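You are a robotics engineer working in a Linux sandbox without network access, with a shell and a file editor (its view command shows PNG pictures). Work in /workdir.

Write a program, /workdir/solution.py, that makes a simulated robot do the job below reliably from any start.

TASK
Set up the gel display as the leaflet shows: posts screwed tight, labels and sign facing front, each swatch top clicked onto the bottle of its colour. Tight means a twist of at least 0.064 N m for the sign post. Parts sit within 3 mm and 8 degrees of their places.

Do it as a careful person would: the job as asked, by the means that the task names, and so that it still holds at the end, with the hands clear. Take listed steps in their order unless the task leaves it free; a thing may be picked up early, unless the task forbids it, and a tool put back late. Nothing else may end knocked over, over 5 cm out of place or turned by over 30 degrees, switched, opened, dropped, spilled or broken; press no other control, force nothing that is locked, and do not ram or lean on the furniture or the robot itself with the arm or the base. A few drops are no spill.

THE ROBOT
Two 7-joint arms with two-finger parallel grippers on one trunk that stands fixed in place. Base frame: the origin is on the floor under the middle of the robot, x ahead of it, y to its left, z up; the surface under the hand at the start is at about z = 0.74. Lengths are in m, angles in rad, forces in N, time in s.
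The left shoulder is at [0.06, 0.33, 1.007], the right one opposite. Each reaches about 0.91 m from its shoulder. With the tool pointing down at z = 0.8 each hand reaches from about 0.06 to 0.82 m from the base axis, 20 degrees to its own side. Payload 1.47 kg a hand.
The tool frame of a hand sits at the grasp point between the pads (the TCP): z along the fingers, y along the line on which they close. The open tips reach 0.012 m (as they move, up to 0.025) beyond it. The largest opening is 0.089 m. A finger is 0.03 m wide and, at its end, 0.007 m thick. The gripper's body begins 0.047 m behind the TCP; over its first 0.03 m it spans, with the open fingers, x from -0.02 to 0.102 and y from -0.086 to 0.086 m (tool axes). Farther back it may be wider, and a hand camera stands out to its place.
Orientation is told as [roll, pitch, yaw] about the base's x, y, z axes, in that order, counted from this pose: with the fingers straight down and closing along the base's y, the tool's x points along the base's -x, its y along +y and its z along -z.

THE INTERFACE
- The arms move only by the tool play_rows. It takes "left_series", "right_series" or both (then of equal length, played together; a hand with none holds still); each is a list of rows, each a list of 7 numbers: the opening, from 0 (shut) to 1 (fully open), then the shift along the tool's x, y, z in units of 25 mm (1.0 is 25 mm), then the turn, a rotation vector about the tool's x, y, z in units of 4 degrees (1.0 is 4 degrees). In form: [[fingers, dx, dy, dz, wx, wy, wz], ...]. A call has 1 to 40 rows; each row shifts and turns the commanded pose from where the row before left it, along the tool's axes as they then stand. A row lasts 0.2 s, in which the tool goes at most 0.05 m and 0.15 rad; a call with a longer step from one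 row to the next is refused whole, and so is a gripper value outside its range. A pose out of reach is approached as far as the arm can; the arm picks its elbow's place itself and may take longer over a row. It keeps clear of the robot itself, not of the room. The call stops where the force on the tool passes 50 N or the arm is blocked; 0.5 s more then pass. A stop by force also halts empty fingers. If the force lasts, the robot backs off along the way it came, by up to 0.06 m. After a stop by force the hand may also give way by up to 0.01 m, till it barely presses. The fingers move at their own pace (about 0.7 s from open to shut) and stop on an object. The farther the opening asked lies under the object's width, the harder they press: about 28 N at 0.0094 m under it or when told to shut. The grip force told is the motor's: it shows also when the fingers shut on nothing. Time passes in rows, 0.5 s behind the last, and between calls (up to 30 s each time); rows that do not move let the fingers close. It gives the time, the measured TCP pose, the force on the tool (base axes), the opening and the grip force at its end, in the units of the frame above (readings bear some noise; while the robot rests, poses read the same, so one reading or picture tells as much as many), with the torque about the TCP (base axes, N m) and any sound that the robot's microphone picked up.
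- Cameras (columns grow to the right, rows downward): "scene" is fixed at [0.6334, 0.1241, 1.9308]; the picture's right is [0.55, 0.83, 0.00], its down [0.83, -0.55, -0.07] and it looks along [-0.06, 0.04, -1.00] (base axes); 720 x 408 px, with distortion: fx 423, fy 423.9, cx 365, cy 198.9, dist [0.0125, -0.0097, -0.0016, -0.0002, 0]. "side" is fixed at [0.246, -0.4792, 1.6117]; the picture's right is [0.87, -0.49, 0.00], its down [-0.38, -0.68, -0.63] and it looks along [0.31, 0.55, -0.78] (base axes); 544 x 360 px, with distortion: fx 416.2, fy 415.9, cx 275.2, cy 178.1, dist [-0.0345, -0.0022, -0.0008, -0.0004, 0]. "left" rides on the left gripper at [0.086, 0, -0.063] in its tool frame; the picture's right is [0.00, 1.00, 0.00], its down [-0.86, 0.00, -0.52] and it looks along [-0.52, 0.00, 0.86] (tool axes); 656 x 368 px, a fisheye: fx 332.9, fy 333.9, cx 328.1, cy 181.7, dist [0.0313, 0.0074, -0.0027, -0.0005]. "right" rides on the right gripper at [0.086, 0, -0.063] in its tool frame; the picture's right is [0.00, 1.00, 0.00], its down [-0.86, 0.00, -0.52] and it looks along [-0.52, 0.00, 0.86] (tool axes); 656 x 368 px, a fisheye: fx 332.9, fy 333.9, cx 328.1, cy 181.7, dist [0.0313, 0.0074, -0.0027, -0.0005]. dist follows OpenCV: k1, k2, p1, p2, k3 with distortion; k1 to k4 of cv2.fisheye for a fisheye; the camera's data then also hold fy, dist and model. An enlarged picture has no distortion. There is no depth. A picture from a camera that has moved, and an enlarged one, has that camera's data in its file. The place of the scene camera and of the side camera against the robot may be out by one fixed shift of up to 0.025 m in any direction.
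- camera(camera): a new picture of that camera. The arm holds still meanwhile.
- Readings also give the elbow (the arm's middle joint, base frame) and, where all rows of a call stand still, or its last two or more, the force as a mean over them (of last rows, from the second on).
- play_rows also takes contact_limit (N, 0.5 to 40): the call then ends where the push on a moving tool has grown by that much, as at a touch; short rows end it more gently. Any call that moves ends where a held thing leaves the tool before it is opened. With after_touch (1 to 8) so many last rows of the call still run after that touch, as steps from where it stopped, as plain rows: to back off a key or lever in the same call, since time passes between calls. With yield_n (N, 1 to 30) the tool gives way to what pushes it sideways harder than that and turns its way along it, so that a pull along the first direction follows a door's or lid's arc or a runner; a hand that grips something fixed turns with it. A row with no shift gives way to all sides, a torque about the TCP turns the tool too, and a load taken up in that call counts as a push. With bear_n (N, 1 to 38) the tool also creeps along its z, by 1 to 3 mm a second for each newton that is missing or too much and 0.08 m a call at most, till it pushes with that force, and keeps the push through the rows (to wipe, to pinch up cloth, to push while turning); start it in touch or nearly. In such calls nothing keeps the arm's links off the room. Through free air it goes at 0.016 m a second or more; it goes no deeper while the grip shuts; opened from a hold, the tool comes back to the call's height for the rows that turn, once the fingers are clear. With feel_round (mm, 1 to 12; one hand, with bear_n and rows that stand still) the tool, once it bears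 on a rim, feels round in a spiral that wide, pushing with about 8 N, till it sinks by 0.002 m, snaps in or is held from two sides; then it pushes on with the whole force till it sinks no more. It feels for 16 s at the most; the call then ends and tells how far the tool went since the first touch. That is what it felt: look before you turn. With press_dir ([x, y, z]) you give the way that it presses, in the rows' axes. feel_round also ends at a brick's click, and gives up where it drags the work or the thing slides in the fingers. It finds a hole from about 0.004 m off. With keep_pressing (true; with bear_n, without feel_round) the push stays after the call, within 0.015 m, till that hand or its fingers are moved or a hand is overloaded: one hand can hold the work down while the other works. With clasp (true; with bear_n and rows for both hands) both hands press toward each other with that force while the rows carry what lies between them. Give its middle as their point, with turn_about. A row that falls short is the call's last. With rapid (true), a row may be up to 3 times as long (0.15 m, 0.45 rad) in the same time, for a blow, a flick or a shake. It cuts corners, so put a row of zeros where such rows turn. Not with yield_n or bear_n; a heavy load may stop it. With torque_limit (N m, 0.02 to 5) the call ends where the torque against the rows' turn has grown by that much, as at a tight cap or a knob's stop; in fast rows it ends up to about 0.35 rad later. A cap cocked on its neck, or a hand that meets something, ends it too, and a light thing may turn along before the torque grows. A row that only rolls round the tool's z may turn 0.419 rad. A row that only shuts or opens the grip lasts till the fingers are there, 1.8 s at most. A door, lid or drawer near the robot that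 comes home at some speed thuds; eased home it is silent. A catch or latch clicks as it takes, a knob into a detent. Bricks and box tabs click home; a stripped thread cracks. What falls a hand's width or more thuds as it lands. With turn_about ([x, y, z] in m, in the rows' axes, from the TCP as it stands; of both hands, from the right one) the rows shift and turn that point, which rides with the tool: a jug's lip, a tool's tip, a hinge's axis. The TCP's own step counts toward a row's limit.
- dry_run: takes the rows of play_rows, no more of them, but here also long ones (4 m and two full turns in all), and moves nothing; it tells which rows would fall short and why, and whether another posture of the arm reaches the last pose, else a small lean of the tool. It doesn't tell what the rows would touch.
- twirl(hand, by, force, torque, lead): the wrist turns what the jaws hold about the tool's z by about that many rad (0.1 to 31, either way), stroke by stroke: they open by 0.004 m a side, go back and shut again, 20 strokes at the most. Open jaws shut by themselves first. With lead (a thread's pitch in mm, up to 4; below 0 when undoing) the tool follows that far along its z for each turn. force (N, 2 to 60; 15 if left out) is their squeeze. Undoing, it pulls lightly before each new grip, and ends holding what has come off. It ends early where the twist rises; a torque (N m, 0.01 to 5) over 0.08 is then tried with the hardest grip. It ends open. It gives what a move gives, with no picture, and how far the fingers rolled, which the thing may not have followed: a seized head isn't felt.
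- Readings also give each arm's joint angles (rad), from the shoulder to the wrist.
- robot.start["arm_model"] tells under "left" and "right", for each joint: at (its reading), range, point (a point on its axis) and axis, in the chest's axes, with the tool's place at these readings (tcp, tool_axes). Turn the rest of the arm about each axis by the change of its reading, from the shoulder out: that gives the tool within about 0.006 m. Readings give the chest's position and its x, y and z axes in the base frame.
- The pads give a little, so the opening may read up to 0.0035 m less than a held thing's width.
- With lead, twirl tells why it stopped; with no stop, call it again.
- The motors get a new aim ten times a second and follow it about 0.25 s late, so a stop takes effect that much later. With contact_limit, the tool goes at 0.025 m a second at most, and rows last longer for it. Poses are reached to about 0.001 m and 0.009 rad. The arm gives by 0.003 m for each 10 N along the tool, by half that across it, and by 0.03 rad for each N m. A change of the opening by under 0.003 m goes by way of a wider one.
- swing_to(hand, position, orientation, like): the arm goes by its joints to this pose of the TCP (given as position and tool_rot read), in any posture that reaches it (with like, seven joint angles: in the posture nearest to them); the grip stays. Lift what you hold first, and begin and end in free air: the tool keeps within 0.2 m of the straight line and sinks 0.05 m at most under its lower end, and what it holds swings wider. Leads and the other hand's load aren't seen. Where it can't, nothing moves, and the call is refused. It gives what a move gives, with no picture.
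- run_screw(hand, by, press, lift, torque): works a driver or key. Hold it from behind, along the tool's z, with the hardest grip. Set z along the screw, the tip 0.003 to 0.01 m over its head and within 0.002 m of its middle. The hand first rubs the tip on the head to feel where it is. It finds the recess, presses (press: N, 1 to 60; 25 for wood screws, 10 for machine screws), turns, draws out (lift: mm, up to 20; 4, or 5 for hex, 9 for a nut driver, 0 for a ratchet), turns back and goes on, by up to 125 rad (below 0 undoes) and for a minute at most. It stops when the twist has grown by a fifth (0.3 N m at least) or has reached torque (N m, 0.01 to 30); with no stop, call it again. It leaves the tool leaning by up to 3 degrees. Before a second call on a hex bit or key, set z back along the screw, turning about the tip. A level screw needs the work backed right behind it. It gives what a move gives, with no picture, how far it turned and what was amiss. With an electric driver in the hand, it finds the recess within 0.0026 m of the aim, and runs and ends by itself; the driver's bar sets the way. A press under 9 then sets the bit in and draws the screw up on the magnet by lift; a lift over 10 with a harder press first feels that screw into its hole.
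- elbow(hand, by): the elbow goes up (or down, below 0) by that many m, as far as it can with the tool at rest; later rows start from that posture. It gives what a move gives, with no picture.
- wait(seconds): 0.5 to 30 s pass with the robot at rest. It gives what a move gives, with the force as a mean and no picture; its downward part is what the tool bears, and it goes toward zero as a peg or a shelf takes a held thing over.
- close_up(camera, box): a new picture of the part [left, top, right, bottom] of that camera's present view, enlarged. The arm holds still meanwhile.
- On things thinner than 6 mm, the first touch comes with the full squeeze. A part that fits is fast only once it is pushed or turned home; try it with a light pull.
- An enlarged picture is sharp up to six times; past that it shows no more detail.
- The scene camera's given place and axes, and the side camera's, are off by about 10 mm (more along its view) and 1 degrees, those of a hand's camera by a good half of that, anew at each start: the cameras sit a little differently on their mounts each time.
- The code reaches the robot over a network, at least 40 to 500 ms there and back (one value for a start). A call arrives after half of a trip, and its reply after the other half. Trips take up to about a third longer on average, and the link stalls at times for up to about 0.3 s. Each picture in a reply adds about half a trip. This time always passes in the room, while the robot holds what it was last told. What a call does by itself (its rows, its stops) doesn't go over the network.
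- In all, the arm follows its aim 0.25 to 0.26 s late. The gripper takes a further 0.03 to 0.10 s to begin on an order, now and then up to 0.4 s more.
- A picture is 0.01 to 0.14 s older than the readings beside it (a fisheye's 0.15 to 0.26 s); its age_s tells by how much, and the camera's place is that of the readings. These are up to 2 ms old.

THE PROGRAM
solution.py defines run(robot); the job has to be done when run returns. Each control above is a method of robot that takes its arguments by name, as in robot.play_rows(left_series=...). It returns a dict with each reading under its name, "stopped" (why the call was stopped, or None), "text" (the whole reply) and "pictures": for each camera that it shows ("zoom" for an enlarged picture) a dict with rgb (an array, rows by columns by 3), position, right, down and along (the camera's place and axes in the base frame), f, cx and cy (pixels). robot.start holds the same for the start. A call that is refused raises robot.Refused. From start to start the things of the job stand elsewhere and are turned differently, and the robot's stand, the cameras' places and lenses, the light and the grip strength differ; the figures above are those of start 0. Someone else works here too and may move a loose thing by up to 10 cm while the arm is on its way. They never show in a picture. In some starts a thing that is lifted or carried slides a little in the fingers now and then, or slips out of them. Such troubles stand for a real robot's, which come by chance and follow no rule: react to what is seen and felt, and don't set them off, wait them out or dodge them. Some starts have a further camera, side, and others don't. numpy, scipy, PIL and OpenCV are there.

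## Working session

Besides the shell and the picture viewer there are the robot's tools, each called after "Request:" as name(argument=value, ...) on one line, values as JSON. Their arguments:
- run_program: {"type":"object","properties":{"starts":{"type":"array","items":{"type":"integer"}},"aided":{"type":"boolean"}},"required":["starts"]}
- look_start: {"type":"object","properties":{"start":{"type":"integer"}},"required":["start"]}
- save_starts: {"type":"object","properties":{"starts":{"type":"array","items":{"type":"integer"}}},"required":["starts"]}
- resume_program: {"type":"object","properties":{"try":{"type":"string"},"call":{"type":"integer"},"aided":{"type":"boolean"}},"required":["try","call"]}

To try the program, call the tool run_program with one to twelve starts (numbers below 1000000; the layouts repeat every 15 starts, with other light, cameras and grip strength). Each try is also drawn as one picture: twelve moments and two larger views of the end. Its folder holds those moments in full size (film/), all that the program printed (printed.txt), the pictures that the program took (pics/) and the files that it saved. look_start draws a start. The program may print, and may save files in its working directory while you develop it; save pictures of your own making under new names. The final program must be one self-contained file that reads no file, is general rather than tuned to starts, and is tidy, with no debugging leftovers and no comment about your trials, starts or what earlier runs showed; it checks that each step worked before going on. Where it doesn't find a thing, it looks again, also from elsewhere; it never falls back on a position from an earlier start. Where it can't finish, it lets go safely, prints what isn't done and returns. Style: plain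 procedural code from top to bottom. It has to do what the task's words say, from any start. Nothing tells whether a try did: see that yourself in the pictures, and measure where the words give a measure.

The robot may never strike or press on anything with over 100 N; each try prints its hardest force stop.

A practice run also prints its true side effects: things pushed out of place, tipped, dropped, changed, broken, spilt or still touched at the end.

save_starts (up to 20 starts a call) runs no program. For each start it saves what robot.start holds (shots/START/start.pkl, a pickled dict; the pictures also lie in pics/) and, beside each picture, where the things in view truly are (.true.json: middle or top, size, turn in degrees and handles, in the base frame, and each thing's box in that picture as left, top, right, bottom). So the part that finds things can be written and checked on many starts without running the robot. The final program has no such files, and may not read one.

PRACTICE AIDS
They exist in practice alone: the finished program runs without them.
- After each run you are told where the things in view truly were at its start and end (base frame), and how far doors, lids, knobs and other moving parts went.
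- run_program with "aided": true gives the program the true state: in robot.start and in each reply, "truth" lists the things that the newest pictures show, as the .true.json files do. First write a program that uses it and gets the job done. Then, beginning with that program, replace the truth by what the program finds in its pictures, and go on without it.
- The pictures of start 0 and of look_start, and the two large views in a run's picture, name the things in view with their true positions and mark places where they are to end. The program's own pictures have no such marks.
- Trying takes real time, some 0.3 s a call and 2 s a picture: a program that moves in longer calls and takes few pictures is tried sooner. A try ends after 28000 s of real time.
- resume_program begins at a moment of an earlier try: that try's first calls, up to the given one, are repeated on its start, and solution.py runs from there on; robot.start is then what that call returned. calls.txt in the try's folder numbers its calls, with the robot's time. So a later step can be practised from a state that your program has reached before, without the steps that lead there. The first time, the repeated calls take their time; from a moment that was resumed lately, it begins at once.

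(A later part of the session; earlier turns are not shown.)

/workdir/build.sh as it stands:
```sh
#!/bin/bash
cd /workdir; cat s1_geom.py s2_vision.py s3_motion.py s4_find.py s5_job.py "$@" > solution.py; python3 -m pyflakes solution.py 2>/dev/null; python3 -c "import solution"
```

```bash
cd /workdir && sed -n 331,640p s5_job.py
```

```text
    if not found:
        raise Setback(f'no grip was found to move the {name} aside')
    hand, way, place, _ = found
    pick_up(robot, hand, name, way)
    set_down(robot, hand, place)


def make_room(robot, name):
    """Moves away the loose bottle or top that stands nearest to a part."""
    loose = [other for other in PARTS if kind_of(other) in ('bottle', 'top') and other not in (name, *FITTED)]
    gaps = {other: gap(solids_of(other), solids_of(name), 0.1) for other in loose}
    if not gaps or min(gaps.values()) >= 0.1:
        raise Setback(f'no grip was found for the {name}')
    move_aside(robot, min(gaps, key=gaps.get), placed([rod(None, 70, -50, 100)], pose(PARTS[name][:3, 3])))


# ---------------------------------------------------------------- bringing the plinth within reach

PLINTH_GYRATION = 0.085


def flat_points(points):
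    points = np.asarray(points)
    return points[..., 0] + 1j * points[..., 1]


def strain(middle, way):
    """By how much a plinth lies out of the upright reach of either hand, or too near; places are complex numbers."""
    ends = middle[..., None] + way[..., None] * flat_points([*STUDS, (-93, FRONT_Y), (93, FRONT_Y)]) * MM
    corners = middle[..., None] + way[..., None] * flat_points(oblong(140, 76, 0))
    far = np.max([abs(ends - flat_points(SHOULDER[hand])).max(-1) for hand in HANDS], 0)
    return np.maximum(far - 0.665, 0.285 - corners.real.min(-1))


def plan_pull():
    """A peg and a path along which to pull it, with the plinth's poses on the way and the small parts in it."""
    P = PARTS['plinth']
    options = list(itertools.product(flat_points(PEGS) * MM, np.arange(0.33, 0.62, 0.015), np.arange(-0.15, 0.16, 0.015),
                                     (-0.6, -0.3, 0, 0.3, 0.6)))
    peg, x, y, bend = np.array(options).T
    way = np.full(len(peg), np.exp(1j * yaw_of(P)))
    start = flat_points(P[:3, 3]) + way * peg
    k = np.linspace(0, 1, 25)[:, None]
    path = start + (x + 1j * y - start) * (k + 1j * bend * k * (1 - k))
    ways = [way]
    for step in np.diff(path, axis=0):
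        ways.append(ways[-1] * np.exp(1j * (np.conj(ways[-1] * peg) * step).imag / (PLINTH_GYRATION ** 2 + abs(peg) ** 2)))
    ways = np.array(ways)
    middles = path - ways * peg
    cost = abs(np.diff(path, axis=0)).sum(0) + 20 * np.maximum(0, strain(middles[-1], ways[-1]) + 0.015)
    in_way = {}
    for name in PARTS.keys() - {'plinth'}:
        corners = flat_points(box_of(name)[::2][[0, 1, 3, 2, 0]])
        small = kind_of(name) in ('bottle', 'top')
        outline = corners[:4].mean(keepdims=True) if small else np.linspace(corners[:-1], corners[1:], 9).ravel()
        local = (outline[:, None, None] - middles) / ways
        clear = np.hypot(np.maximum(abs(local.real) - 0.14, 0), np.maximum(abs(local.imag) - 0.076, 0)).min(0)
        touches = (clear < np.minimum(clear[0] - 3 * MM, 0.04 if small else 0.02)).any(0)
        if small:
            in_way[name] = touches | (clear[-1] < 0.03)
        cost = cost + (0.15 * in_way[name] if small else 10 * touches)
    best = cost.argmin()
    poses = [standing(m.real, m.imag, np.angle(w)) for m, w in zip(middles[:, best], ways[:, best])]
    return (peg[best].real, peg[best].imag, 0), poses, sorted(name for name in in_way if in_way[name][best])


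def pull(robot, peg, poses):
    """Pinches a peg and draws the plinth along."""
    points = [apply(T, peg) for T in poses]
    hand = nearer_hand(robot, points[0])
    arm, around, options = ARMS[hand], obstacles(hand, 'plinth'), []
    for spin, tilt in itertools.product(np.arange(24) * np.pi / 12, (0, 0.2, -0.2)):
        way = grip(0.0095, 0.02, 0.0245, spin, tilt, at=peg[:2])
        tools = [shifted(poses[0] @ way['pose'], point - points[0]) for point in points[::4]]
        if all(reachable(hand, T) and reachable(hand, T @ pose((0, 0, -0.05))) for T in tools):
            clear = min(gap(hand_solids(hand, T, way['opening']), around) for T in tools)
            creep = abs(unit(points[-1] - points[0]) @ tools[0][:3, 0])
            options.append((abs(tilt) + 0.1 * abs(roll_of(hand, tools[3])) + 0.3 * creep - 30 * clear, clear, way))
    if not options or min(options, key=lambda option: option[0])[1] < 5 * MM:
        raise Setback('no grip was found for the plinth')
    way = min(options, key=lambda option: option[0])[2]
    close_on(robot, hand, 'plinth', way)
    try:
        if abs(arm['width'] - way['width']) > 5 * MM:
            raise Setback('the peg was missed')
        tools = [shifted(arm['pose'], point - points[0]) for point in points]
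        move(robot, hand, [row for A, B in zip(tools, tools[1:]) for row in rows_between(A, B, 0.008)])
        relocate('plinth', poses[-1])
    finally:
        open_to(robot, hand, way['opening'])
        line(robot, hand, arm['pose'] @ pose((0, 0, -0.05)))


def bring_plinth(robot):
    """Step 1: stands the plinth where both hands reach all of it."""
    for _ in range(4):
        P = PARTS['plinth']
        if strain(flat_points(P[:3, 3]), np.exp(1j * yaw_of(P))) < (0.01 if FITTED else 0):
            return
        peg, poses, in_way = plan_pull()
        for name in in_way:
            move_aside(robot, name, [body for T in poses[::2] for body in placed(SHAPES['plinth']['solids'][:1], T)])
        pull(robot, peg, poses)
        survey(robot)
    raise Setback('the plinth is not within reach')


# ---------------------------------------------------------------- the job

DEPTH = {'post': 0.010, 'riser': 0.012, 'bottle': 0.008, 'top': 0.010, 'sign': 0.009}


def call_watcher(robot, hand):
    """Brings the other hand's camera to see the load from the side. Gives the hands that see it."""
    watcher, tool = other_hand(hand), ARMS[hand]['pose']
    side = tool[:2, 1] * np.sign(tool[:2, 1] @ (SHOULDER[watcher] - tool[:3, 3])[:2])
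    box = box_of(ARMS[hand]['load']['name'], carried(hand))
    travel(robot, watcher, viewpoint(watcher, box, 0.28, 1.0, np.arctan2(side[1], side[0])))
    return [hand, watcher]


def seat(robot, hand, name, spin):
    """Takes the load to its place and works it home. Spin is the turn about its axis that it may keep."""
    kind, base, arm = kind_of(name), base_of(name), ARMS[hand]
    eyes = [hand]
    for tries in range(3):
        travel(robot, hand, tool_for(hand, shifted(goal_of(name) @ spin, (DEPTH[kind] + SLIDE[kind] + 2 * MM) * UP)))
        if len(eyes) == 1 and (tries or kind in ('post', 'sign')):
            eyes = call_watcher(robot, hand)
        views = measure_load(robot, hand, eyes, 0.035)
        screens = surroundings(base) + placed(SHAPES[kind]['solids'], carried(hand))
        T, share = refine(kind_of(base), views, PARTS[base], 1.5 * MM, 0.005, 3 * MM, screens)
        if share < SURE[kind_of(base)]:
            raise Setback(f'the {base} has moved')
        relocate(base, T)
        replies = [lower(robot, hand, goal_of(name) @ spin)]
        check_hold(hand)
        for options in ({}, {'feel_round': 3}):
            if off_goal(name, carried(hand))[1] > 2.5 * MM:
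                replies.append(press(robot, hand, 8, **options))
        replies.append(press(robot, hand, 10))
        clicked = any(reply.get('heard') for reply in replies)
        if kind == 'top' and not clicked:
            clicked = press(robot, hand, 18).get('heard')
        press(robot, hand, 1)
        if kind == 'top' and clicked:
            return
        held, share, _ = fit_load(robot, hand, eyes[-1:])
        aside, high, _ = off_goal(name, arm['pose'] @ held if share > SURE[kind] else carried(hand))
        if aside < 4.5 * MM and high < 4 * MM:
            return
        if not raise_load(robot, hand, DEPTH[kind] + 0.012 - high):
            press(robot, hand, 10)
            press(robot, hand, 1)
            return
    raise Setback(f'the {name} would not go home')


def fetch(robot, name):
    """Brings a loose part to its place and lets it go there. Gives the hand that did it."""
    for _ in range(6):
        if name not in PARTS:
            raise Setback(f'the {name} was not seen')
        hand = nearer_hand(robot, PARTS[name][:3, 3])
        inspect(robot, hand, name)
        found = choose(robot, hand, name, goals_of(name))
        if not found:
            make_room(robot, name)
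            continue
        hand, way, place, final = found
        pick_up(robot, hand, name, way)
        if final:
            seat(robot, hand, name, inv(goal_of(name)) @ place)
            let_go(robot, hand)
            rest(robot, other_hand(hand))
            return hand
        set_down(robot, hand, place)
    raise Setback(f'the {name} could not be brought to its place')


def adjust(robot, name):
    """Turns a part that stands at its place to the front, and presses it home. Gives the hand that did it."""
    pair = [part for part in (f'{colour_of(name)} top', f'{colour_of(name)} bottle') if at_place(part)]
    name = pair[0] if pair else name
    hand, way = grip_in_place(robot, name)
    take_hold(robot, hand, name, way)
    check_hold(hand)
    if pair:    # a clicked top and its bottle turn as one
        turn = np.mean([wrap(yaw_of(PARTS['plinth']) - yaw_of(PARTS.get(part, carried(hand)))) for part in pair])
        line(robot, hand, tool_for(hand, swivelled(carried(hand), turn)))
        PARTS.update({part: swivelled(PARTS[part], turn) for part in pair[1:]})
    press(robot, hand, 12)
    press(robot, hand, 1)
    let_go(robot, hand)
    return hand


def install(robot, name):
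    """Fits a part, and checks by sight that it sits well."""
    kind = kind_of(name)
    hand = adjust(robot, name) if at_place(name) else fetch(robot, name)
    for again, turn in ((True, 0.06 if kind == 'bottle' else 0.12), (True, 0.12), (False, 0.12)):
        view = look(robot, hand, near(box_of(name), ARMS[hand]['pose'][:3, 3], 0.13))
        if not see_at_place(robot, hand, name, [view], SURE[kind]):
            break
        if sits_well(name, turn):
            FITTED.append(name)
            return
        if not again or kind not in ('bottle', 'top'):
            break
        hand = adjust(robot, name)
    raise Setback(f'the {name} does not sit well in its place')


def tighten(robot, name):
    """Screws a post that stands on its stud tight."""
    hand, way = grip_in_place(robot, name)
    close_on(robot, hand, name, way)
    tight = any('rose to the torque' in note(robot.twirl(hand=hand, by=25, force=20, torque=0.1, lead=1.0))['text']
                for _ in range(3))
    open_to(robot, hand, way['opening'])
    line(robot, hand, shifted(ARMS[hand]['pose'], 0.06 * UP), 0.008)
    if not tight:
        raise Setback(f'the {name} did not get tight')
    TIGHT.append(name)
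    PARTS[name] = goal_of(name)
    sight_plinth(robot, hand)


def free_hand(robot, hand):
    """Puts what a hand still holds on the table."""
    arm = ARMS[hand]
    note(robot.wait(seconds=0.5))
    if not arm['load'] or arm['width'] < 5 * MM:
        arm['load'] = None
        return open_to(robot, hand, max(arm['width'], 0.04))
    rest(robot, other_hand(hand))
    name = arm['load']['name']
    if not raise_load(robot, hand, 0.015) and arm['width'] > 5 * MM:
        press(robot, hand, 2)
        return let_go(robot, hand)
    for posture in (np.eye(4), shifted(resting(kind_of(name), carried(hand)), 6 * MM * UP)):
        found = way_station(hand, name, [arm['load']['way']], posture)
        if found:
            return set_down(robot, hand, found[1], 0.04)
    raise Setback(f'no place was found to put down the {name}')


def open_steps():
    return [name for name in STEPS if name not in FITTED or name in POSTS and name not in TIGHT]


def work(robot):
    """Does the steps that are still open, in the leaflet's order."""
    if 'riser' not in FITTED:
        bring_plinth(robot)
    for name in open_steps():
        if name not in FITTED:
            install(robot, name)
        if name in POSTS:
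            tighten(robot, name)
    audit(robot)
    if open_steps():
        raise Setback('the last look shows that not all sits well')


def attempt(step, *arguments):
    """Runs a step, and tells whether it went through. No trouble may keep the robot from letting go safely."""
    try:
        step(*arguments)
        return True
    except Exception as trouble:
        print('Setback:', str(trouble)[:90])
        return False


def carry_on(robot):
    for hand in HANDS:
        free_hand(robot, hand)
    (survey if SCENE['tied'] else get_bearings)(robot)
    work(robot)


def run(robot):
    for hand in HANDS:
        ARMS[hand] = {'opening': 1.0, 'drift': np.eye(4), 'error': np.eye(4), 'grey': np.ones(3), 'load': None}
    note(robot.start)
    for hand in HANDS:
        attempt(swing, robot, hand, rest_pose(hand))
    setbacks = []
    while setbacks.count(len(open_steps())) < 5 and not attempt(carry_on, robot):
        setbacks.append(len(open_steps()))
    for step, hand in itertools.product((free_hand, rest), HANDS):
        attempt(step, robot, hand)
    print('Not done: ' + ', '.join(open_steps()) if open_steps() else 'The display is set up.')
```

```bash
cd /workdir && cat dbg.py e14.py e13.py dev.py t40.py; cat dv.sh; ls runs | tail -30
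```

```text
# ======== development hooks (not part of the final program)
import pickle as _pk, time as _time, sys as _sys, traceback as _tb
np.set_printoptions(precision=4, suppress=True, linewidth=200)
LOG = []; TRUTH = {}; _F = open('debug.txt', 'w'); _N = [0, 0.0, 0]
def say(*a): print(f'{_N[0]:4d} {_N[1]:6.1f}', *a, file=_F, flush=True)
def _truth(reply):
    seen = {}
    for t in reply.get('truth') or []:
        k = seen[t['name']] = seen.get(t['name'], -1) + 1
        TRUTH[t['name'] + (str(k) if t['name'] == 'sign post' else '')] = t
def _chain(depth=2):
    fr = _sys._getframe(depth); chain = []
    while fr and fr.f_code.co_name != 'run' and len(chain) < 9:
        if not fr.f_code.co_name.startswith(('<', '_')): chain.append(fr.f_code.co_name)
        fr = fr.f_back
    return chain
def _p(T): return f'({T[0,3]*1000:.1f} {T[1,3]*1000:.1f} {T[2,3]*1000:.1f} y{np.degrees(yaw_of(T)):.1f} l{np.degrees(lean_of(T)):.1f})'
CMD = {}
def _read(r, h):
    T = pose(r[h + '_position']); T[:3, :3] = Rotation.from_euler('xyz', r[h + '_tool_rot']).as_matrix() @ DOWN; return T
def _track(name, kw, r):
    if name in ('close_up', 'camera', 'wait'): return
    for h in HANDS:
        if name == 'play_rows' and h + '_series' in kw and h in CMD and not r['stopped'] and 'bear_n' not in kw:
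            for row in kw[h + '_series']: CMD[h] = CMD[h] @ pose(np.array(row[1:4]) * .025, np.array(row[4:]) * np.radians(4))
            c = _chain()
            if 'close_on' in c and 'open_to' not in c: D = inv(CMD[h]) @ _read(r, h); CMD['e'] = CMD.get('e', [])[-1:] + [(D[:3, 3] * 1000).round(1)]
        elif h + '_series' in kw or kw.get('hand') == h: CMD[h] = _read(r, h)
class _Spy:
    def __init__(self, robot): self._r = robot; self.start = robot.start; self.Refused = robot.Refused; _truth(robot.start)
    def __getattr__(self, name):
        f = getattr(self._r, name)
        def call(**kw):
            _N[0] += 1
            r = f(**kw); _truth(r); _track(name, kw, r); _N[1] = r.get('t', _N[1])
            if name == 'close_up':
                _N[2] += 1
                LOG.append(dict(n=_N[0], camera=kw['camera'], chain=_chain(), truth=dict(TRUTH), fits=[], fitted=list(FITTED),
                                arms={h: dict(a, load=a['load'] and dict(a['load'])) for h, a in ARMS.items()}, parts=dict(PARTS), scene=SCENE['error']))
            elif r.get('stopped') or r.get('heard') or name in ('twirl', 'elbow', 'swing_to') or any(k in kw for k in ('bear_n', 'contact_limit')):
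                h = kw.get('hand') or ('left' if 'left_series' in kw else 'right')
                say(' ', name, '<'.join(_chain()[:3]), {k: v for k, v in kw.items() if 'series' not in k and k not in ('position', 'orientation', 'like', 'press_dir', 'hand')},
                    'z', r[h + '_position'][2], 'F', r[h + '_contact_force'], 'w', r[h + '_width'], *(f'{k}={str(v)[:90]}' for k, v in r.items() if v and (k in ('stopped', 'heard', 'fingers rolled') or 'since' in k)),
                    *([np.array(r[h + '_joint angles']).round(1)] if name in ('elbow', 'swing_to') else []))
            return r
        return call
def _wrap(name, before=None, after=None):
    f = globals()[name]
    def g(*a, **k):
        if before: before(*a, **k)
        r = f(*a, **k)
        if after: after(r, *a, **k)
        return r
    g.__code__ = g.__code__.replace(co_name='_w'); globals()[name] = g
def _true(name):
    k = kind_of(name); P = PARTS.get(name)
    c = [t for n, t in TRUTH.items() if k in n.rstrip('01').split()[-1:] and (k not in ('bottle', 'top') or n.split()[0] == name.split()[0])]
    if not c or P is None: return ''
    t = min(c, key=lambda t: norm(np.array(t['centre'][:2]) - P[:2, 3]))
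    return f"true ({t['centre'][0]*1000:.0f} {t['centre'][1]*1000:.0f} {t['foot_top_z'][0]*1000:.0f} y{t['yaw']:.0f} l{t['tilt']:.0f})"
def _refined(r, kind, views, T, *a, **k):
    c = _chain(3)
    if c[0] in ('search', 'nail_side'): return
    if 'audit' in c and c[0] != 'audit' and r[1] > .85 and apart(r[0], T)[0] < .002 and apart(r[0], T)[1] < .07: LOG[-1]['fits'].append((kind, r[0])); return
    LOG[-1]['fits'].append((kind, r[0])); say('  refine', c[0], kind, f'pic{_N[2]} share {r[1]:.2f} d', ((r[0] - T)[:3, 3] * 1000).round(1), f'{np.degrees(apart(r[0], T)[1]):.1f}')
_wrap('refine', after=_refined)
_wrap('align', after=lambda r, *a: _chain(3)[0] not in ('refine', 'fit_load') and say('  align', _chain(3)[0], f'pic{_N[2]} share {r[1]:.2f} p', (r[0] * 1000).round(1)))
_wrap('inspect', after=lambda r, robot, hand, name: say(' inspected', name, _p(PARTS[name]), _true(name)))
_wrap('calibrate', after=lambda r, robot, hand: say('calibrated', hand, _p(PARTS['plinth']), _true('plinth')))
_wrap('close_on', before=lambda robot, hand, name, way: say(' close_on', hand, name, f"cost {np.degrees(way['cost']):.0f} roll {roll_of(hand, PARTS[name] @ way['pose']):.2f}"),
      after=lambda r, robot, hand, name, way: say('  width', ARMS[hand]['width'], 'err', ((ARMS[hand]['pose'] - PARTS[name] @ way['pose'])[:3, 3] * 1000).round(1), 'lag', *CMD.get('e', [])))
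def _loaded(r, robot, hand, eyes, *a):
    ld = ARMS[hand]['load']; C = ARMS[hand]['pose'] @ r[0]; n = ld['name']
    for l in LOG[-len(eyes):]: l['fits'].append((kind_of(n), C))
    try: o = off_goal(n, C); o = f'off {o[0]*1000:.1f} {o[1]*1000:.1f} {np.degrees(o[2]):.1f}' if o[0] < .05 else ''
    except KeyError: o = ''
    t = [t for m, t in TRUTH.items() if kind_of(n) in m and (kind_of(n) not in ('bottle', 'top') or m.split()[0] == n.split()[0])]
    mid = apply(C, box_of(n, np.eye(4)).mean(0))
    if t: t = min(t, key=lambda t: norm(t['centre'] - mid)); o += f" true-fit {((t['centre'] - mid) @ ARMS[hand]['pose'][:3, :3] * 1000).round(1)}"
    say(f'  load pic{_N[2]} share {r[1]:.2f} d', ((r[0] - ld['pose'])[:3, 3] * 1000).round(1), f"{np.degrees(apart(r[0], ld['pose'])[1]):.1f}", o)
_wrap('fit_load', after=_loaded)
_wrap('install', before=lambda robot, name: say('INSTALL', name), after=lambda r, robot, name: say(' done', name, _p(PARTS[name]), _true(name)))
_wrap('move_aside', before=lambda robot, name, *a: say('ASIDE', name))
_wrap('set_down', before=lambda robot, hand, T, *a: say(' set_down', _p(T)))
_wrap('pull', before=lambda robot, peg, poses: say('PULL', _p(poses[0]), _p(poses[-1])))
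_wrap('find_all', after=lambda r, view, names: say('found', 'missing', [n for n in names if n not in PARTS], 'plinth' in PARTS and _p(PARTS['plinth'])))
_wrap('adjust', before=lambda robot, name: say('ADJUST', name))
_wrap('make_room', before=lambda robot, name: say('ROOM', name))
_wrap('audit', after=lambda r, robot: say('AUDIT there', len(r), 'fitted', len(FITTED)))
_attempt = attempt
def attempt(step, *a):
    def traced(*a):
        try: step(*a)
        except Exception as e:
            if not isinstance(e, _Setback): say('ERROR', _tb.format_exc())
            raise
    return _attempt(traced, *a)
_Setback = Setback
class Setback(_Setback):
    def __init__(self, text):
        super().__init__(text)
        if _chain()[0] != 'plan': say('SETBACK', text, '<'.join(_chain()))
_run = run
def run(robot):
    t0 = _time.process_time()
    try: _run(_Spy(robot))
    except Exception as e:
        say(_tb.format_exc()); print('ERROR', repr(e))
    finally:
        _pk.dump(LOG, open('log.pkl', 'wb')); say('cpu', round(_time.process_time() - t0))

# practice only: let tops fall late on the way to the display
_move, _DROPPED, _RNG = move, set(), []
def move(robot, hand, rows):
    arm = ARMS[hand]
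    if not _RNG: _RNG.append(np.random.default_rng(int(abs(robot.start['left_position'][0]) * 1e4)))
    if arm['load'] and _chain()[:2] == ['travel', 'seat'] and arm['load']['name'] not in _DROPPED and len(rows) > 12 and 'top' in arm['load']['name']:
        name = arm['load']['name']; _DROPPED.add(name)
        if _RNG[0].random() < .45:
            k = int(_RNG[0].uniform(.45 * len(rows), len(rows) - 3)); w = min(1, (arm['width'] + .004) / FULL_OPENING)
            series = [[arm['opening'] if j < k else w, *map(float, row)] for j, row in enumerate(rows[:k + 3])]
            for first in range(0, len(series), 40): r = note(robot.play_rows(**{hand + '_series': series[first:first + 40]}))
            at = carried(hand)
            open_to(robot, hand, 0); say('DROP', name, 'row', k, 'of', len(rows), _p(inv(PARTS['plinth']) @ at), r.get('heard'), arm['width'])
            raise Setback('dropped')
    return _move(robot, hand, rows)

# practice only: let parts fall on the way
_move, _DROPPED, _RNG = move, set(), []
_CHANCE = {'post': .4, 'riser': .7, 'bottle': .3, 'top': .4, 'sign': 1}
def move(robot, hand, rows):
    arm = ARMS[hand]
    if not _RNG: _RNG.append(np.random.default_rng(int(abs(robot.start['left_position'][0]) * 1e4) + _SEED))
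    if arm['load'] and _chain()[0] == 'travel' and arm['load']['name'] not in _DROPPED and len(rows) > 12:
        name = arm['load']['name']; _DROPPED.add(name)
        if _RNG[0].random() < _CHANCE[kind_of(name)]:
            k = int(_RNG[0].uniform(2, .6 * len(rows))); w = min(1, (arm['width'] + .008) / FULL_OPENING)
            series = [[arm['opening'] if j < k else w, *map(float, row)] for j, row in enumerate(rows[:k + 3])]
            r = note(robot.play_rows(**{hand + '_series': series})); at = carried(hand)
            open_to(robot, hand, 0); say('DROP', name, 'row', k, 'of', len(rows), _p(at), r.get('heard'), arm['width'])
            raise Setback('dropped')
    return _move(robot, hand, rows)
_SEED = 0
import json,glob,pickle,time,sys,os
for _f in ('s1_geom.py','s2_vision.py'): exec(open('/workdir/'+_f).read())
np.set_printoptions(precision=3, suppress=True, linewidth=170)
def loadv(f,E=np.eye(4)):
    c=json.load(open(f.replace('.png','.json')))
    rgb=cv2.imread(f)[:,:,::-1].astype(np.float32)/255
    T=camera_pose(c)
    return dict(rgb=rgb,f=c['f'],centre=np.array([c['cx'],c['cy']]),pose=T@E,given=T,screens=[],file=f)
def overlay(view,items,scale=1,gamma=0.7,screens=()):
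    im=(255*np.clip(view['rgb'],0,1)**gamma).astype(np.uint8)
    im=cv2.resize(im,None,fx=scale,fy=scale,interpolation=cv2.INTER_CUBIC)
    for kind,T in items:
        Tc=inv(view['pose'])@T
        pts,n,c=edges(SHAPES[kind] if isinstance(kind,str) else kind,view,Tc,list(screens)+view['screens'])
        for u,v in (pixels(view,apply(Tc,pts))+0.5)*scale-0.5:
            cv2.circle(im,(int(round(u*16)),int(round(v*16))),12,(0,255,0),-1,cv2.LINE_AA,4)
    return im
def save(ims,cols=3,out='/workdir/pics/m.png',scale=1):
    ims=[i if i.dtype==np.uint8 else (255*np.clip(i,0,1)).astype(np.uint8) for i in ims]
    if scale!=1: ims=[cv2.resize(i,None,fx=scale,fy=scale,interpolation=cv2.INTER_AREA) for i in ims]
    h=max(i.shape[0] for i in ims);w=max(i.shape[1] for i in ims);cols=min(cols,len(ims))
    W=np.zeros((h*-(-len(ims)//cols),w*cols,3),np.uint8)
    for j,i in enumerate(ims): W[j//cols*h:j//cols*h+i.shape[0],j%cols*w:j%cols*w+i.shape[1]]=i
    cv2.imwrite(out,W[...,::-1])
for _f in ('s3_motion.py','s4_find.py','s5_job.py'): exec(open('/workdir/'+_f).read())
def loadrun(d):
    L=pickle.load(open(d+'/log.pkl','rb'));fs=sorted(glob.glob(d+'/pics/*zoom.png'),key=lambda f:int(os.path.basename(f).split('_')[0]))
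    assert len(L)==len(fs),(len(L),len(fs))
    V=[]
    for l,f in zip(L,fs):
        v=loadv(f);v.update(l)
        if l['camera'] in HANDS:
            a=l['arms'][l['camera']];v['tool']=v['given']@inv(MOUNT);v['pose']=v['given']@a['error']
            v['screens']=hand_solids(l['camera'],v['tool'],a['width'])[2:];v['grey']=a.get('grey')
        V.append(v)
    return V
def tpose(t): return standing(t['centre'][0], t['centre'][1], np.radians(t['yaw']), t['foot_top_z'][0])
def devcal(V,hand,T0,screens=()):
    W=[v for v in V if v['camera']==hand and v['tag']=='display plinth']
    def place(p,v): return inv(v['given']@pose(p[:3],p[3:6]))@T0@standing(p[6],p[7],p[8],0)
    p,s=align(SHAPES['plinth'],W,place,[.006,.006,.012]+[.012]*3+[.02,.02,.1],0.02,screens)
    E=pose(p[:3],p[3:6])
    for v in V:
        if v['camera']==hand: v['pose']=v['given']@E
    return p,s,T0@standing(p[6],p[7],p[8],0),W
def calibrated(r):
    V=loadrun(r);T0=tpose(V[0]['truth']['display plinth']);P={}
    for h in HANDS: P[h]=devcal(V,h,T0)[2]
    return V,P
def element_fit(el,items,spread,reach=0.002,others=()):
    """items: (view, pose); fits shift(3, mm) and growth of half size (3, mm) of one solid or mark"""
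    pts=el.get('corners',el.get('outline'));mid=(pts.max(0)+pts.min(0))/2;half=np.maximum(np.ptp(pts,axis=0)/2,1e-3)
    shape={'solids':[el] if 'corners' in el else [],'marks':[] if 'corners' in el else [el]}
    W=[dict(v,T=T,screens=v['screens']+placed(list(others) if 'corners' in el else [],T)) for v,T in items]
    def place(p,v):
        A=np.diag(np.r_[1+p[3:]/half,1]);return inv(v['pose'])@v['T']@pose(mid+p[:3])@A@pose(-mid)
    p,s=align(shape,W,place,np.array(spread)*MM+1e-7,reach)
    return np.round((mid+p[:3])*1000,2),np.round((half+p[3:])*1000,2),round(s,2)
def shot(i,zoom=1.9):
    c=pickle.load(open(f'/workdir/shots/{i}/start.pkl','rb'))['pictures']['scene']
    H,W=c['rgb'].shape[:2];f=c['f']*zoom;ce=np.array([c['cx'],c['cy']])*zoom
    u,v=np.meshgrid(np.arange(int(W*zoom)),np.arange(int(H*zoom)))
    uv=raw_pixels(c,np.c_[((u-ce[0])/f).ravel(),((v-ce[1])/f).ravel(),np.ones(u.size)]).reshape(*u.shape,2).astype('f4')
    rgb=cv2.remap(c['rgb'],uv,None,cv2.INTER_CUBIC).astype('f4')/255
    th=json.load(open(f'/workdir/shots/{i}/pics/000_scene.true.json'))['things']
    return dict(rgb=rgb,f=f,centre=ce,pose=camera_pose(c),given=camera_pose(c),screens=[],things=th,zoom=zoom)

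def pics(d,ks,scale=.5,cols=4,all=False):
    L=pickle.load(open(d+'/log.pkl','rb'));fs=sorted(glob.glob(d+'/pics/*zoom.png'),key=lambda f:int(os.path.basename(f).split('_')[0]));ims=[]
    for k in ks:
        l=L[k-1];v=loadv(fs[k-1])
        if l['camera'] in HANDS:
            a=l['arms'][l['camera']];v['pose']=v['given']@a['error'];v['screens']=hand_solids(l['camera'],v['given']@inv(MOUNT),a['width'])[2:]
        else: v['pose']=l['scene']@v['given']
        im=overlay(v,[(kind_of(n),T) for n,T in l['parts'].items()] if all else l['fits']);cv2.putText(im,f"{k} {l['chain'][1:3]}",(5,25),0,.7,(255,255,0),2);ims.append(im)
    save(ims,cols,scale=scale)

def scene_of(d,k):
    """scene view whose last tile is picture k, with PARTS as they then were"""
    L=pickle.load(open(d+'/log.pkl','rb'));fs=sorted(glob.glob(d+'/pics/*zoom.png'),key=lambda f:int(os.path.basename(f).split('_')[0]))
    tiles=[loadv(f) for f in fs[k-4:k]];view=chart(tiles,TABLE_MIDDLE,0.72,1.3*MM)[0]
    view.update(given=view['pose'],pose=L[k-1]['scene']@view['pose']);view['grey']=table_grey(view)
    PARTS.clear();PARTS.update(L[k-1]['parts']);FITTED[:]=L[k-1]['fitted'];ARMS.update(L[k-1]['arms']);view['truth']=L[k-1]['truth'];return view

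def crop(d,k,box=None,size=400,all=False):
    d='/workdir/runs/'+d
    L=pickle.load(open(d+'/log.pkl','rb'));fs=sorted(glob.glob(d+'/pics/*zoom.png'),key=lambda f:int(os.path.basename(f).split('_')[0]))
    l=L[k-1];v=loadv(fs[k-1]);a=l['arms'][l['camera']];v['pose']=v['given']@a['error'];v['screens']=hand_solids(l['camera'],v['given']@inv(MOUNT),a['width'])[2:]
    im=overlay(v,[(kind_of(n),T) for n,T in l['parts'].items()] if all else l['fits'],scale=1)
    if box: im=im[box[1]:box[3],box[0]:box[2]]
    im=cv2.resize(im,(size,size),interpolation=cv2.INTER_AREA if not box else cv2.INTER_CUBIC);cv2.putText(im,f"{d.split('start')[-1]}: {k}",(5,20),0,.6,(255,255,0),2);return im
def truths(d,name,ks):
    L=pickle.load(open('/workdir/runs/'+d+'/log.pkl','rb'))
    for k in ks: t=L[k-1]['truth'].get(name,{});print(d,k,L[k-1]['camera'],t.get('centre'),t.get('yaw'),t.get('tilt'))

def logged(d,ks):
    """hand views of a run, with PARTS and ARMS as at the first"""
    d='/workdir/runs/'+d;L=pickle.load(open(d+'/log.pkl','rb'));fs=sorted(glob.glob(d+'/pics/*zoom.png'),key=lambda f:int(os.path.basename(f).split('_')[0]));V=[]
    for k in ks:
        l=L[k-1];v=loadv(fs[k-1]);h=l['camera'];a=l['arms'][h];tool=v['given']@inv(MOUNT);v['pose']=v['given']@a['error'];o=l['arms'][other_hand(h)]
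        v['screens']=hand_solids(h,tool,a['width'])[2:]+hand_solids(other_hand(h),o['pose'],o['width']);v.update(tool=tool,grey=a['grey'],log=l);V.append(v)
    l=L[ks[0]-1];PARTS.clear();PARTS.update(l['parts']);FITTED[:]=l['fitted'];ARMS.update(l['arms']);return V
exec(open("dev.py").read())
ims=[]
for s in sys.argv[2:]:
    d=f'runs/{sys.argv[1]}_start{s}';L=pickle.load(open(d+'/log.pkl','rb'))
    ks=[k+1 for k,l in enumerate(L) if 'inspect' in l['chain'] and 'inspect' not in L[k-1]['chain']]
    k=ks[-1];ims+=[crop(d[5:],j) for j in (k,k+1)];print(s,k)
save(ims,4)
#!/bin/bash
# terse view of debug.txt: dv.sh RUN FROM TO
sed -n "/$2/,/${3:-NEVER}/p" /workdir/runs/$1/debug.txt | sed -E "s/play_rows play<//; s/stopped=stopped in row ([0-9]+) \((left|right) hand\): /stop\1 /; s/the force on the tool changed.*/touch/; s/it sank and bears again.*since the/sank/; s/\{'contact_limit': ([0-9.]+)\}/cl\1/; s/<install//; s/ +/ /g" | cut -c1-170
024_start6
024_start9
025_start12
025_start13
025_start2
025_start7
026_start100
026_start101
026_start102
026_start103
026_start104
026_start105
026_start106
026_start107
027_start101
027_start104
027_start105
027_start106
027_start108
027_start109
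027_start110
027_start111
028_start112
028_start113
028_start114
028_start115
028_start116
028_start117
028_start118
028_start119
```

```bash
cd /workdir && export OMP_NUM_THREADS=1 && ./build.sh && python3 t40.py 028 112 113 114 115 116 118 119 && cat mock.py t30.py
```

```text
112 219
113 222
114 177
115 158
116 150
118 128
119 171
"""Kinematic stand-in for the robot with perfect vision, to try the planners offline."""
import pickle,json,sys,time,numpy as np,traceback
from scipy.spatial.transform import Rotation as R
import solution as S
L=pickle.load(open('/workdir/layouts.pkl','rb'))
class Robot:
    class Refused(Exception): pass
    def __init__(s,i):
        s.start=pickle.load(open(f'/workdir/shots/{i}/start.pkl','rb'));s.T={};s.w={};s.rows=0;s.calls=0;s.want=0
        for h in S.HANDS:
            s.T[h]=S.pose(s.start[h+'_position']);s.T[h][:3,:3]=S.DOWN;s.w[h]=0.0885
    def reply(s):
        s.calls+=1;r={'stopped':None,'text':'rose to the torque','t':s.rows*.2,'heard':'snap'}
        for h in S.HANDS:
            r[h+'_position']=s.T[h][:3,3].copy();r[h+'_tool_rot']=R.from_matrix(s.T[h][:3,:3]@S.DOWN).as_euler('xyz');r[h+'_width']=s.w[h];r[h+'_joint angles']=S.posture_for(h,s.T[h])
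        return r
    def play_rows(s,**k):
        for h in S.HANDS:
            for row in k.get(h+'_series',[]):
                d=np.array(row[1:4])*.025;w=np.array(row[4:])*np.radians(4)
                assert np.linalg.norm(d)<.05 and np.linalg.norm(w)<.15,row
                s.T[h]=s.T[h]@S.pose(d,w);s.w[h]=row[0]*.0885 or s.want;s.rows+=1
            if h+'_series' in k and k.get('contact_limit',9)<4 and not any(k[h+'_series'][-1][1:]): s.T[h]=S.shifted(s.T[h],.03*S.UP)
        return s.reply()
    def swing_to(s,hand,position,orientation,like):
        s.T[hand]=S.pose(position);s.T[hand][:3,:3]=R.from_euler('xyz',orientation).as_matrix()@S.DOWN;return s.reply()
    def wait(s,**k): return s.reply()
    def elbow(s,**k): return s.reply()
    def twirl(s,**k): return s.reply()
    def close_up(s,camera,box):
        C=s.T[camera]@S.MOUNT if camera in s.T else np.eye(4);s.calls+=1
        return {'pictures':{'zoom':dict(rgb=np.zeros((9,9,3),np.uint8),f=500,cx=4,cy=4,position=C[:3,3],right=C[:3,0],down=C[:3,1],along=C[:3,2])}}
S.refine=lambda kind,views,T,*a:(T,1.0)
S.first_sight=lambda view,name:S.PARTS[name]
S.lying_side=lambda kind,views,T,s:T
S.match=lambda views,kind,colour,poses,*a:(poses[0],1,1.0)
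S.align=lambda shape,views,place,spread,*a:(np.zeros(len(spread)),1.0)
S.label_side=lambda views,T,s:T
S.nail_side=lambda views,T,s:T
S.table_grey=lambda v:np.ones(3)
S.fit_load=lambda robot,hand,eyes,b=0:(S.ARMS[hand]['load']['pose'],1.0,[S.look(robot,e,S.box_of('plinth')) for e in eyes])
S.survey=lambda robot:[[S.rest(robot,h) for h in S.HANDS],S.audit(robot)]
_see=S.see_at_place
S.see_at_place=lambda robot,hand,name,views,least:(S.at_place(name) and _see(robot,hand,name,views,least)) or (S.look_at(robot, hand, name, 0.22, 0.7) if 0 else False)
def attempt(step,*a):
    try: step(*a);return True
    except Exception as x: OUT.append('FAIL '+repr(x)+' @'+'>'.join(f.name for f in traceback.extract_tb(x.__traceback__)[2:]));return step is S.carry_on
S.attempt=attempt
S.print=lambda *a:None
_close=S.close_on
OUT=[]
def close_on(robot,hand,name,way):
    robot.want=way['width'];w=name.split()
    OUT.append(f"{w[0][:3]}{w[-1][0].upper()}{hand[0] if (hand=='left')!=(w[-1] in('bottle','riser')) else ''}"+(f"{np.degrees(way['cost']):.0f}" if way['cost'] else ''))
    _close(robot,hand,name,way)
S.close_on=close_on
EXTRA={}
def one(i):
    tag=i;i,_,ex=i.partition(':');i=int(i)
    if L[i] is None: return f'{i} none'
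    S.PARTS.clear();S.FITTED.clear();S.TIGHT.clear();OUT.clear();r=Robot(i);t0=time.time();rng=np.random.default_rng(i)
    def bearings(robot):
        S.PARTS.update(L[i])
        for n in S.THINGS:
            if n not in S.PARTS and 'top' in n: S.PARTS[n]=S.standing(.5+.05*S.THINGS.index(n)%4,-.4)
            if n in S.PARTS and 'top' in n: S.PARTS[n]=S.standing(*S.PARTS[n][:2,3],rng.uniform(-3,3))
        exec(ex,vars(S))
        for h in S.HANDS: S.calibrate(robot,h)
    S.get_bearings=bearings
    try: S.run(r);e=''
    except S.Setback as x: e='FAIL '+str(x)+' @'+'>'.join(f.name for f in traceback.extract_tb(x.__traceback__)[2:])
    P=S.PARTS['plinth']
    return f"{i} P({P[0,3]:.2f},{P[1,3]:.2f},{np.degrees(S.yaw_of(P)):.0f}) {' '.join(OUT)} t={r.rows*.2:.0f} calls={r.calls} cpu={time.time()-t0:.0f} {e}"
if __name__=='__main__':
    from multiprocessing import Pool
    with Pool(2) as p:
        for o in p.imap(one,sys.argv[1:]): print(o,flush=True)
import mock,solution as S,numpy as np,sys,time
from multiprocessing import Pool
def one(a):
    name,x,y,yaw,side=a
    S.PARTS.clear();S.FITTED.clear();S.TIGHT.clear();mock.OUT.clear();r=mock.Robot(13)
    for h in S.HANDS: S.ARMS[h]={'opening':1.0,'drift':np.eye(4),'error':np.eye(4),'grey':np.ones(3),'load':None}
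    S.note(r.start)
    for h in S.HANDS: S.swing(r,h,S.rest_pose(h))
    S.PARTS.update(mock.L[13])
    for n in S.STEPS[:S.STEPS.index(name)]:
        S.TIGHT[:]=[p for p in S.POSTS if p in S.FITTED]
        S.PARTS[n]=S.goal_of(n);S.FITTED.append(n)
    k=S.kind_of(name);lean={'bottle':90,'top':113,'post':90}[k]
    S.PARTS[name]=S.standing(x,y,np.radians(yaw))@S.resting(k,S.pose(turn=(np.radians(lean),0,0))@S.spun(side*np.pi/2))
    t0=time.time()
    sd=S.set_down
    def set_down(robot,hand,T,*a): mock.OUT.append(f'->({T[0,3]:.2f},{T[1,3]:.2f},l{np.degrees(S.lean_of(T)):.0f})');sd(robot,hand,T,*a)
    S.set_down=set_down
    S.attempt(S.install,r,name);S.set_down=sd
    return f"{a} {' '.join(mock.OUT)} cpu {time.time()-t0:.0f}"
jobs=[(n,x,y,yaw,s) for n in ('green top','purple bottle','second post') for x,y in((.76,-.03),(.8,.47)) for yaw,s in zip((0,45,90,135,225,270),(0,1,2,3,0,1))]
with Pool(2) as p:
    for o in p.imap(one,jobs): print(o[:260],flush=True)
```

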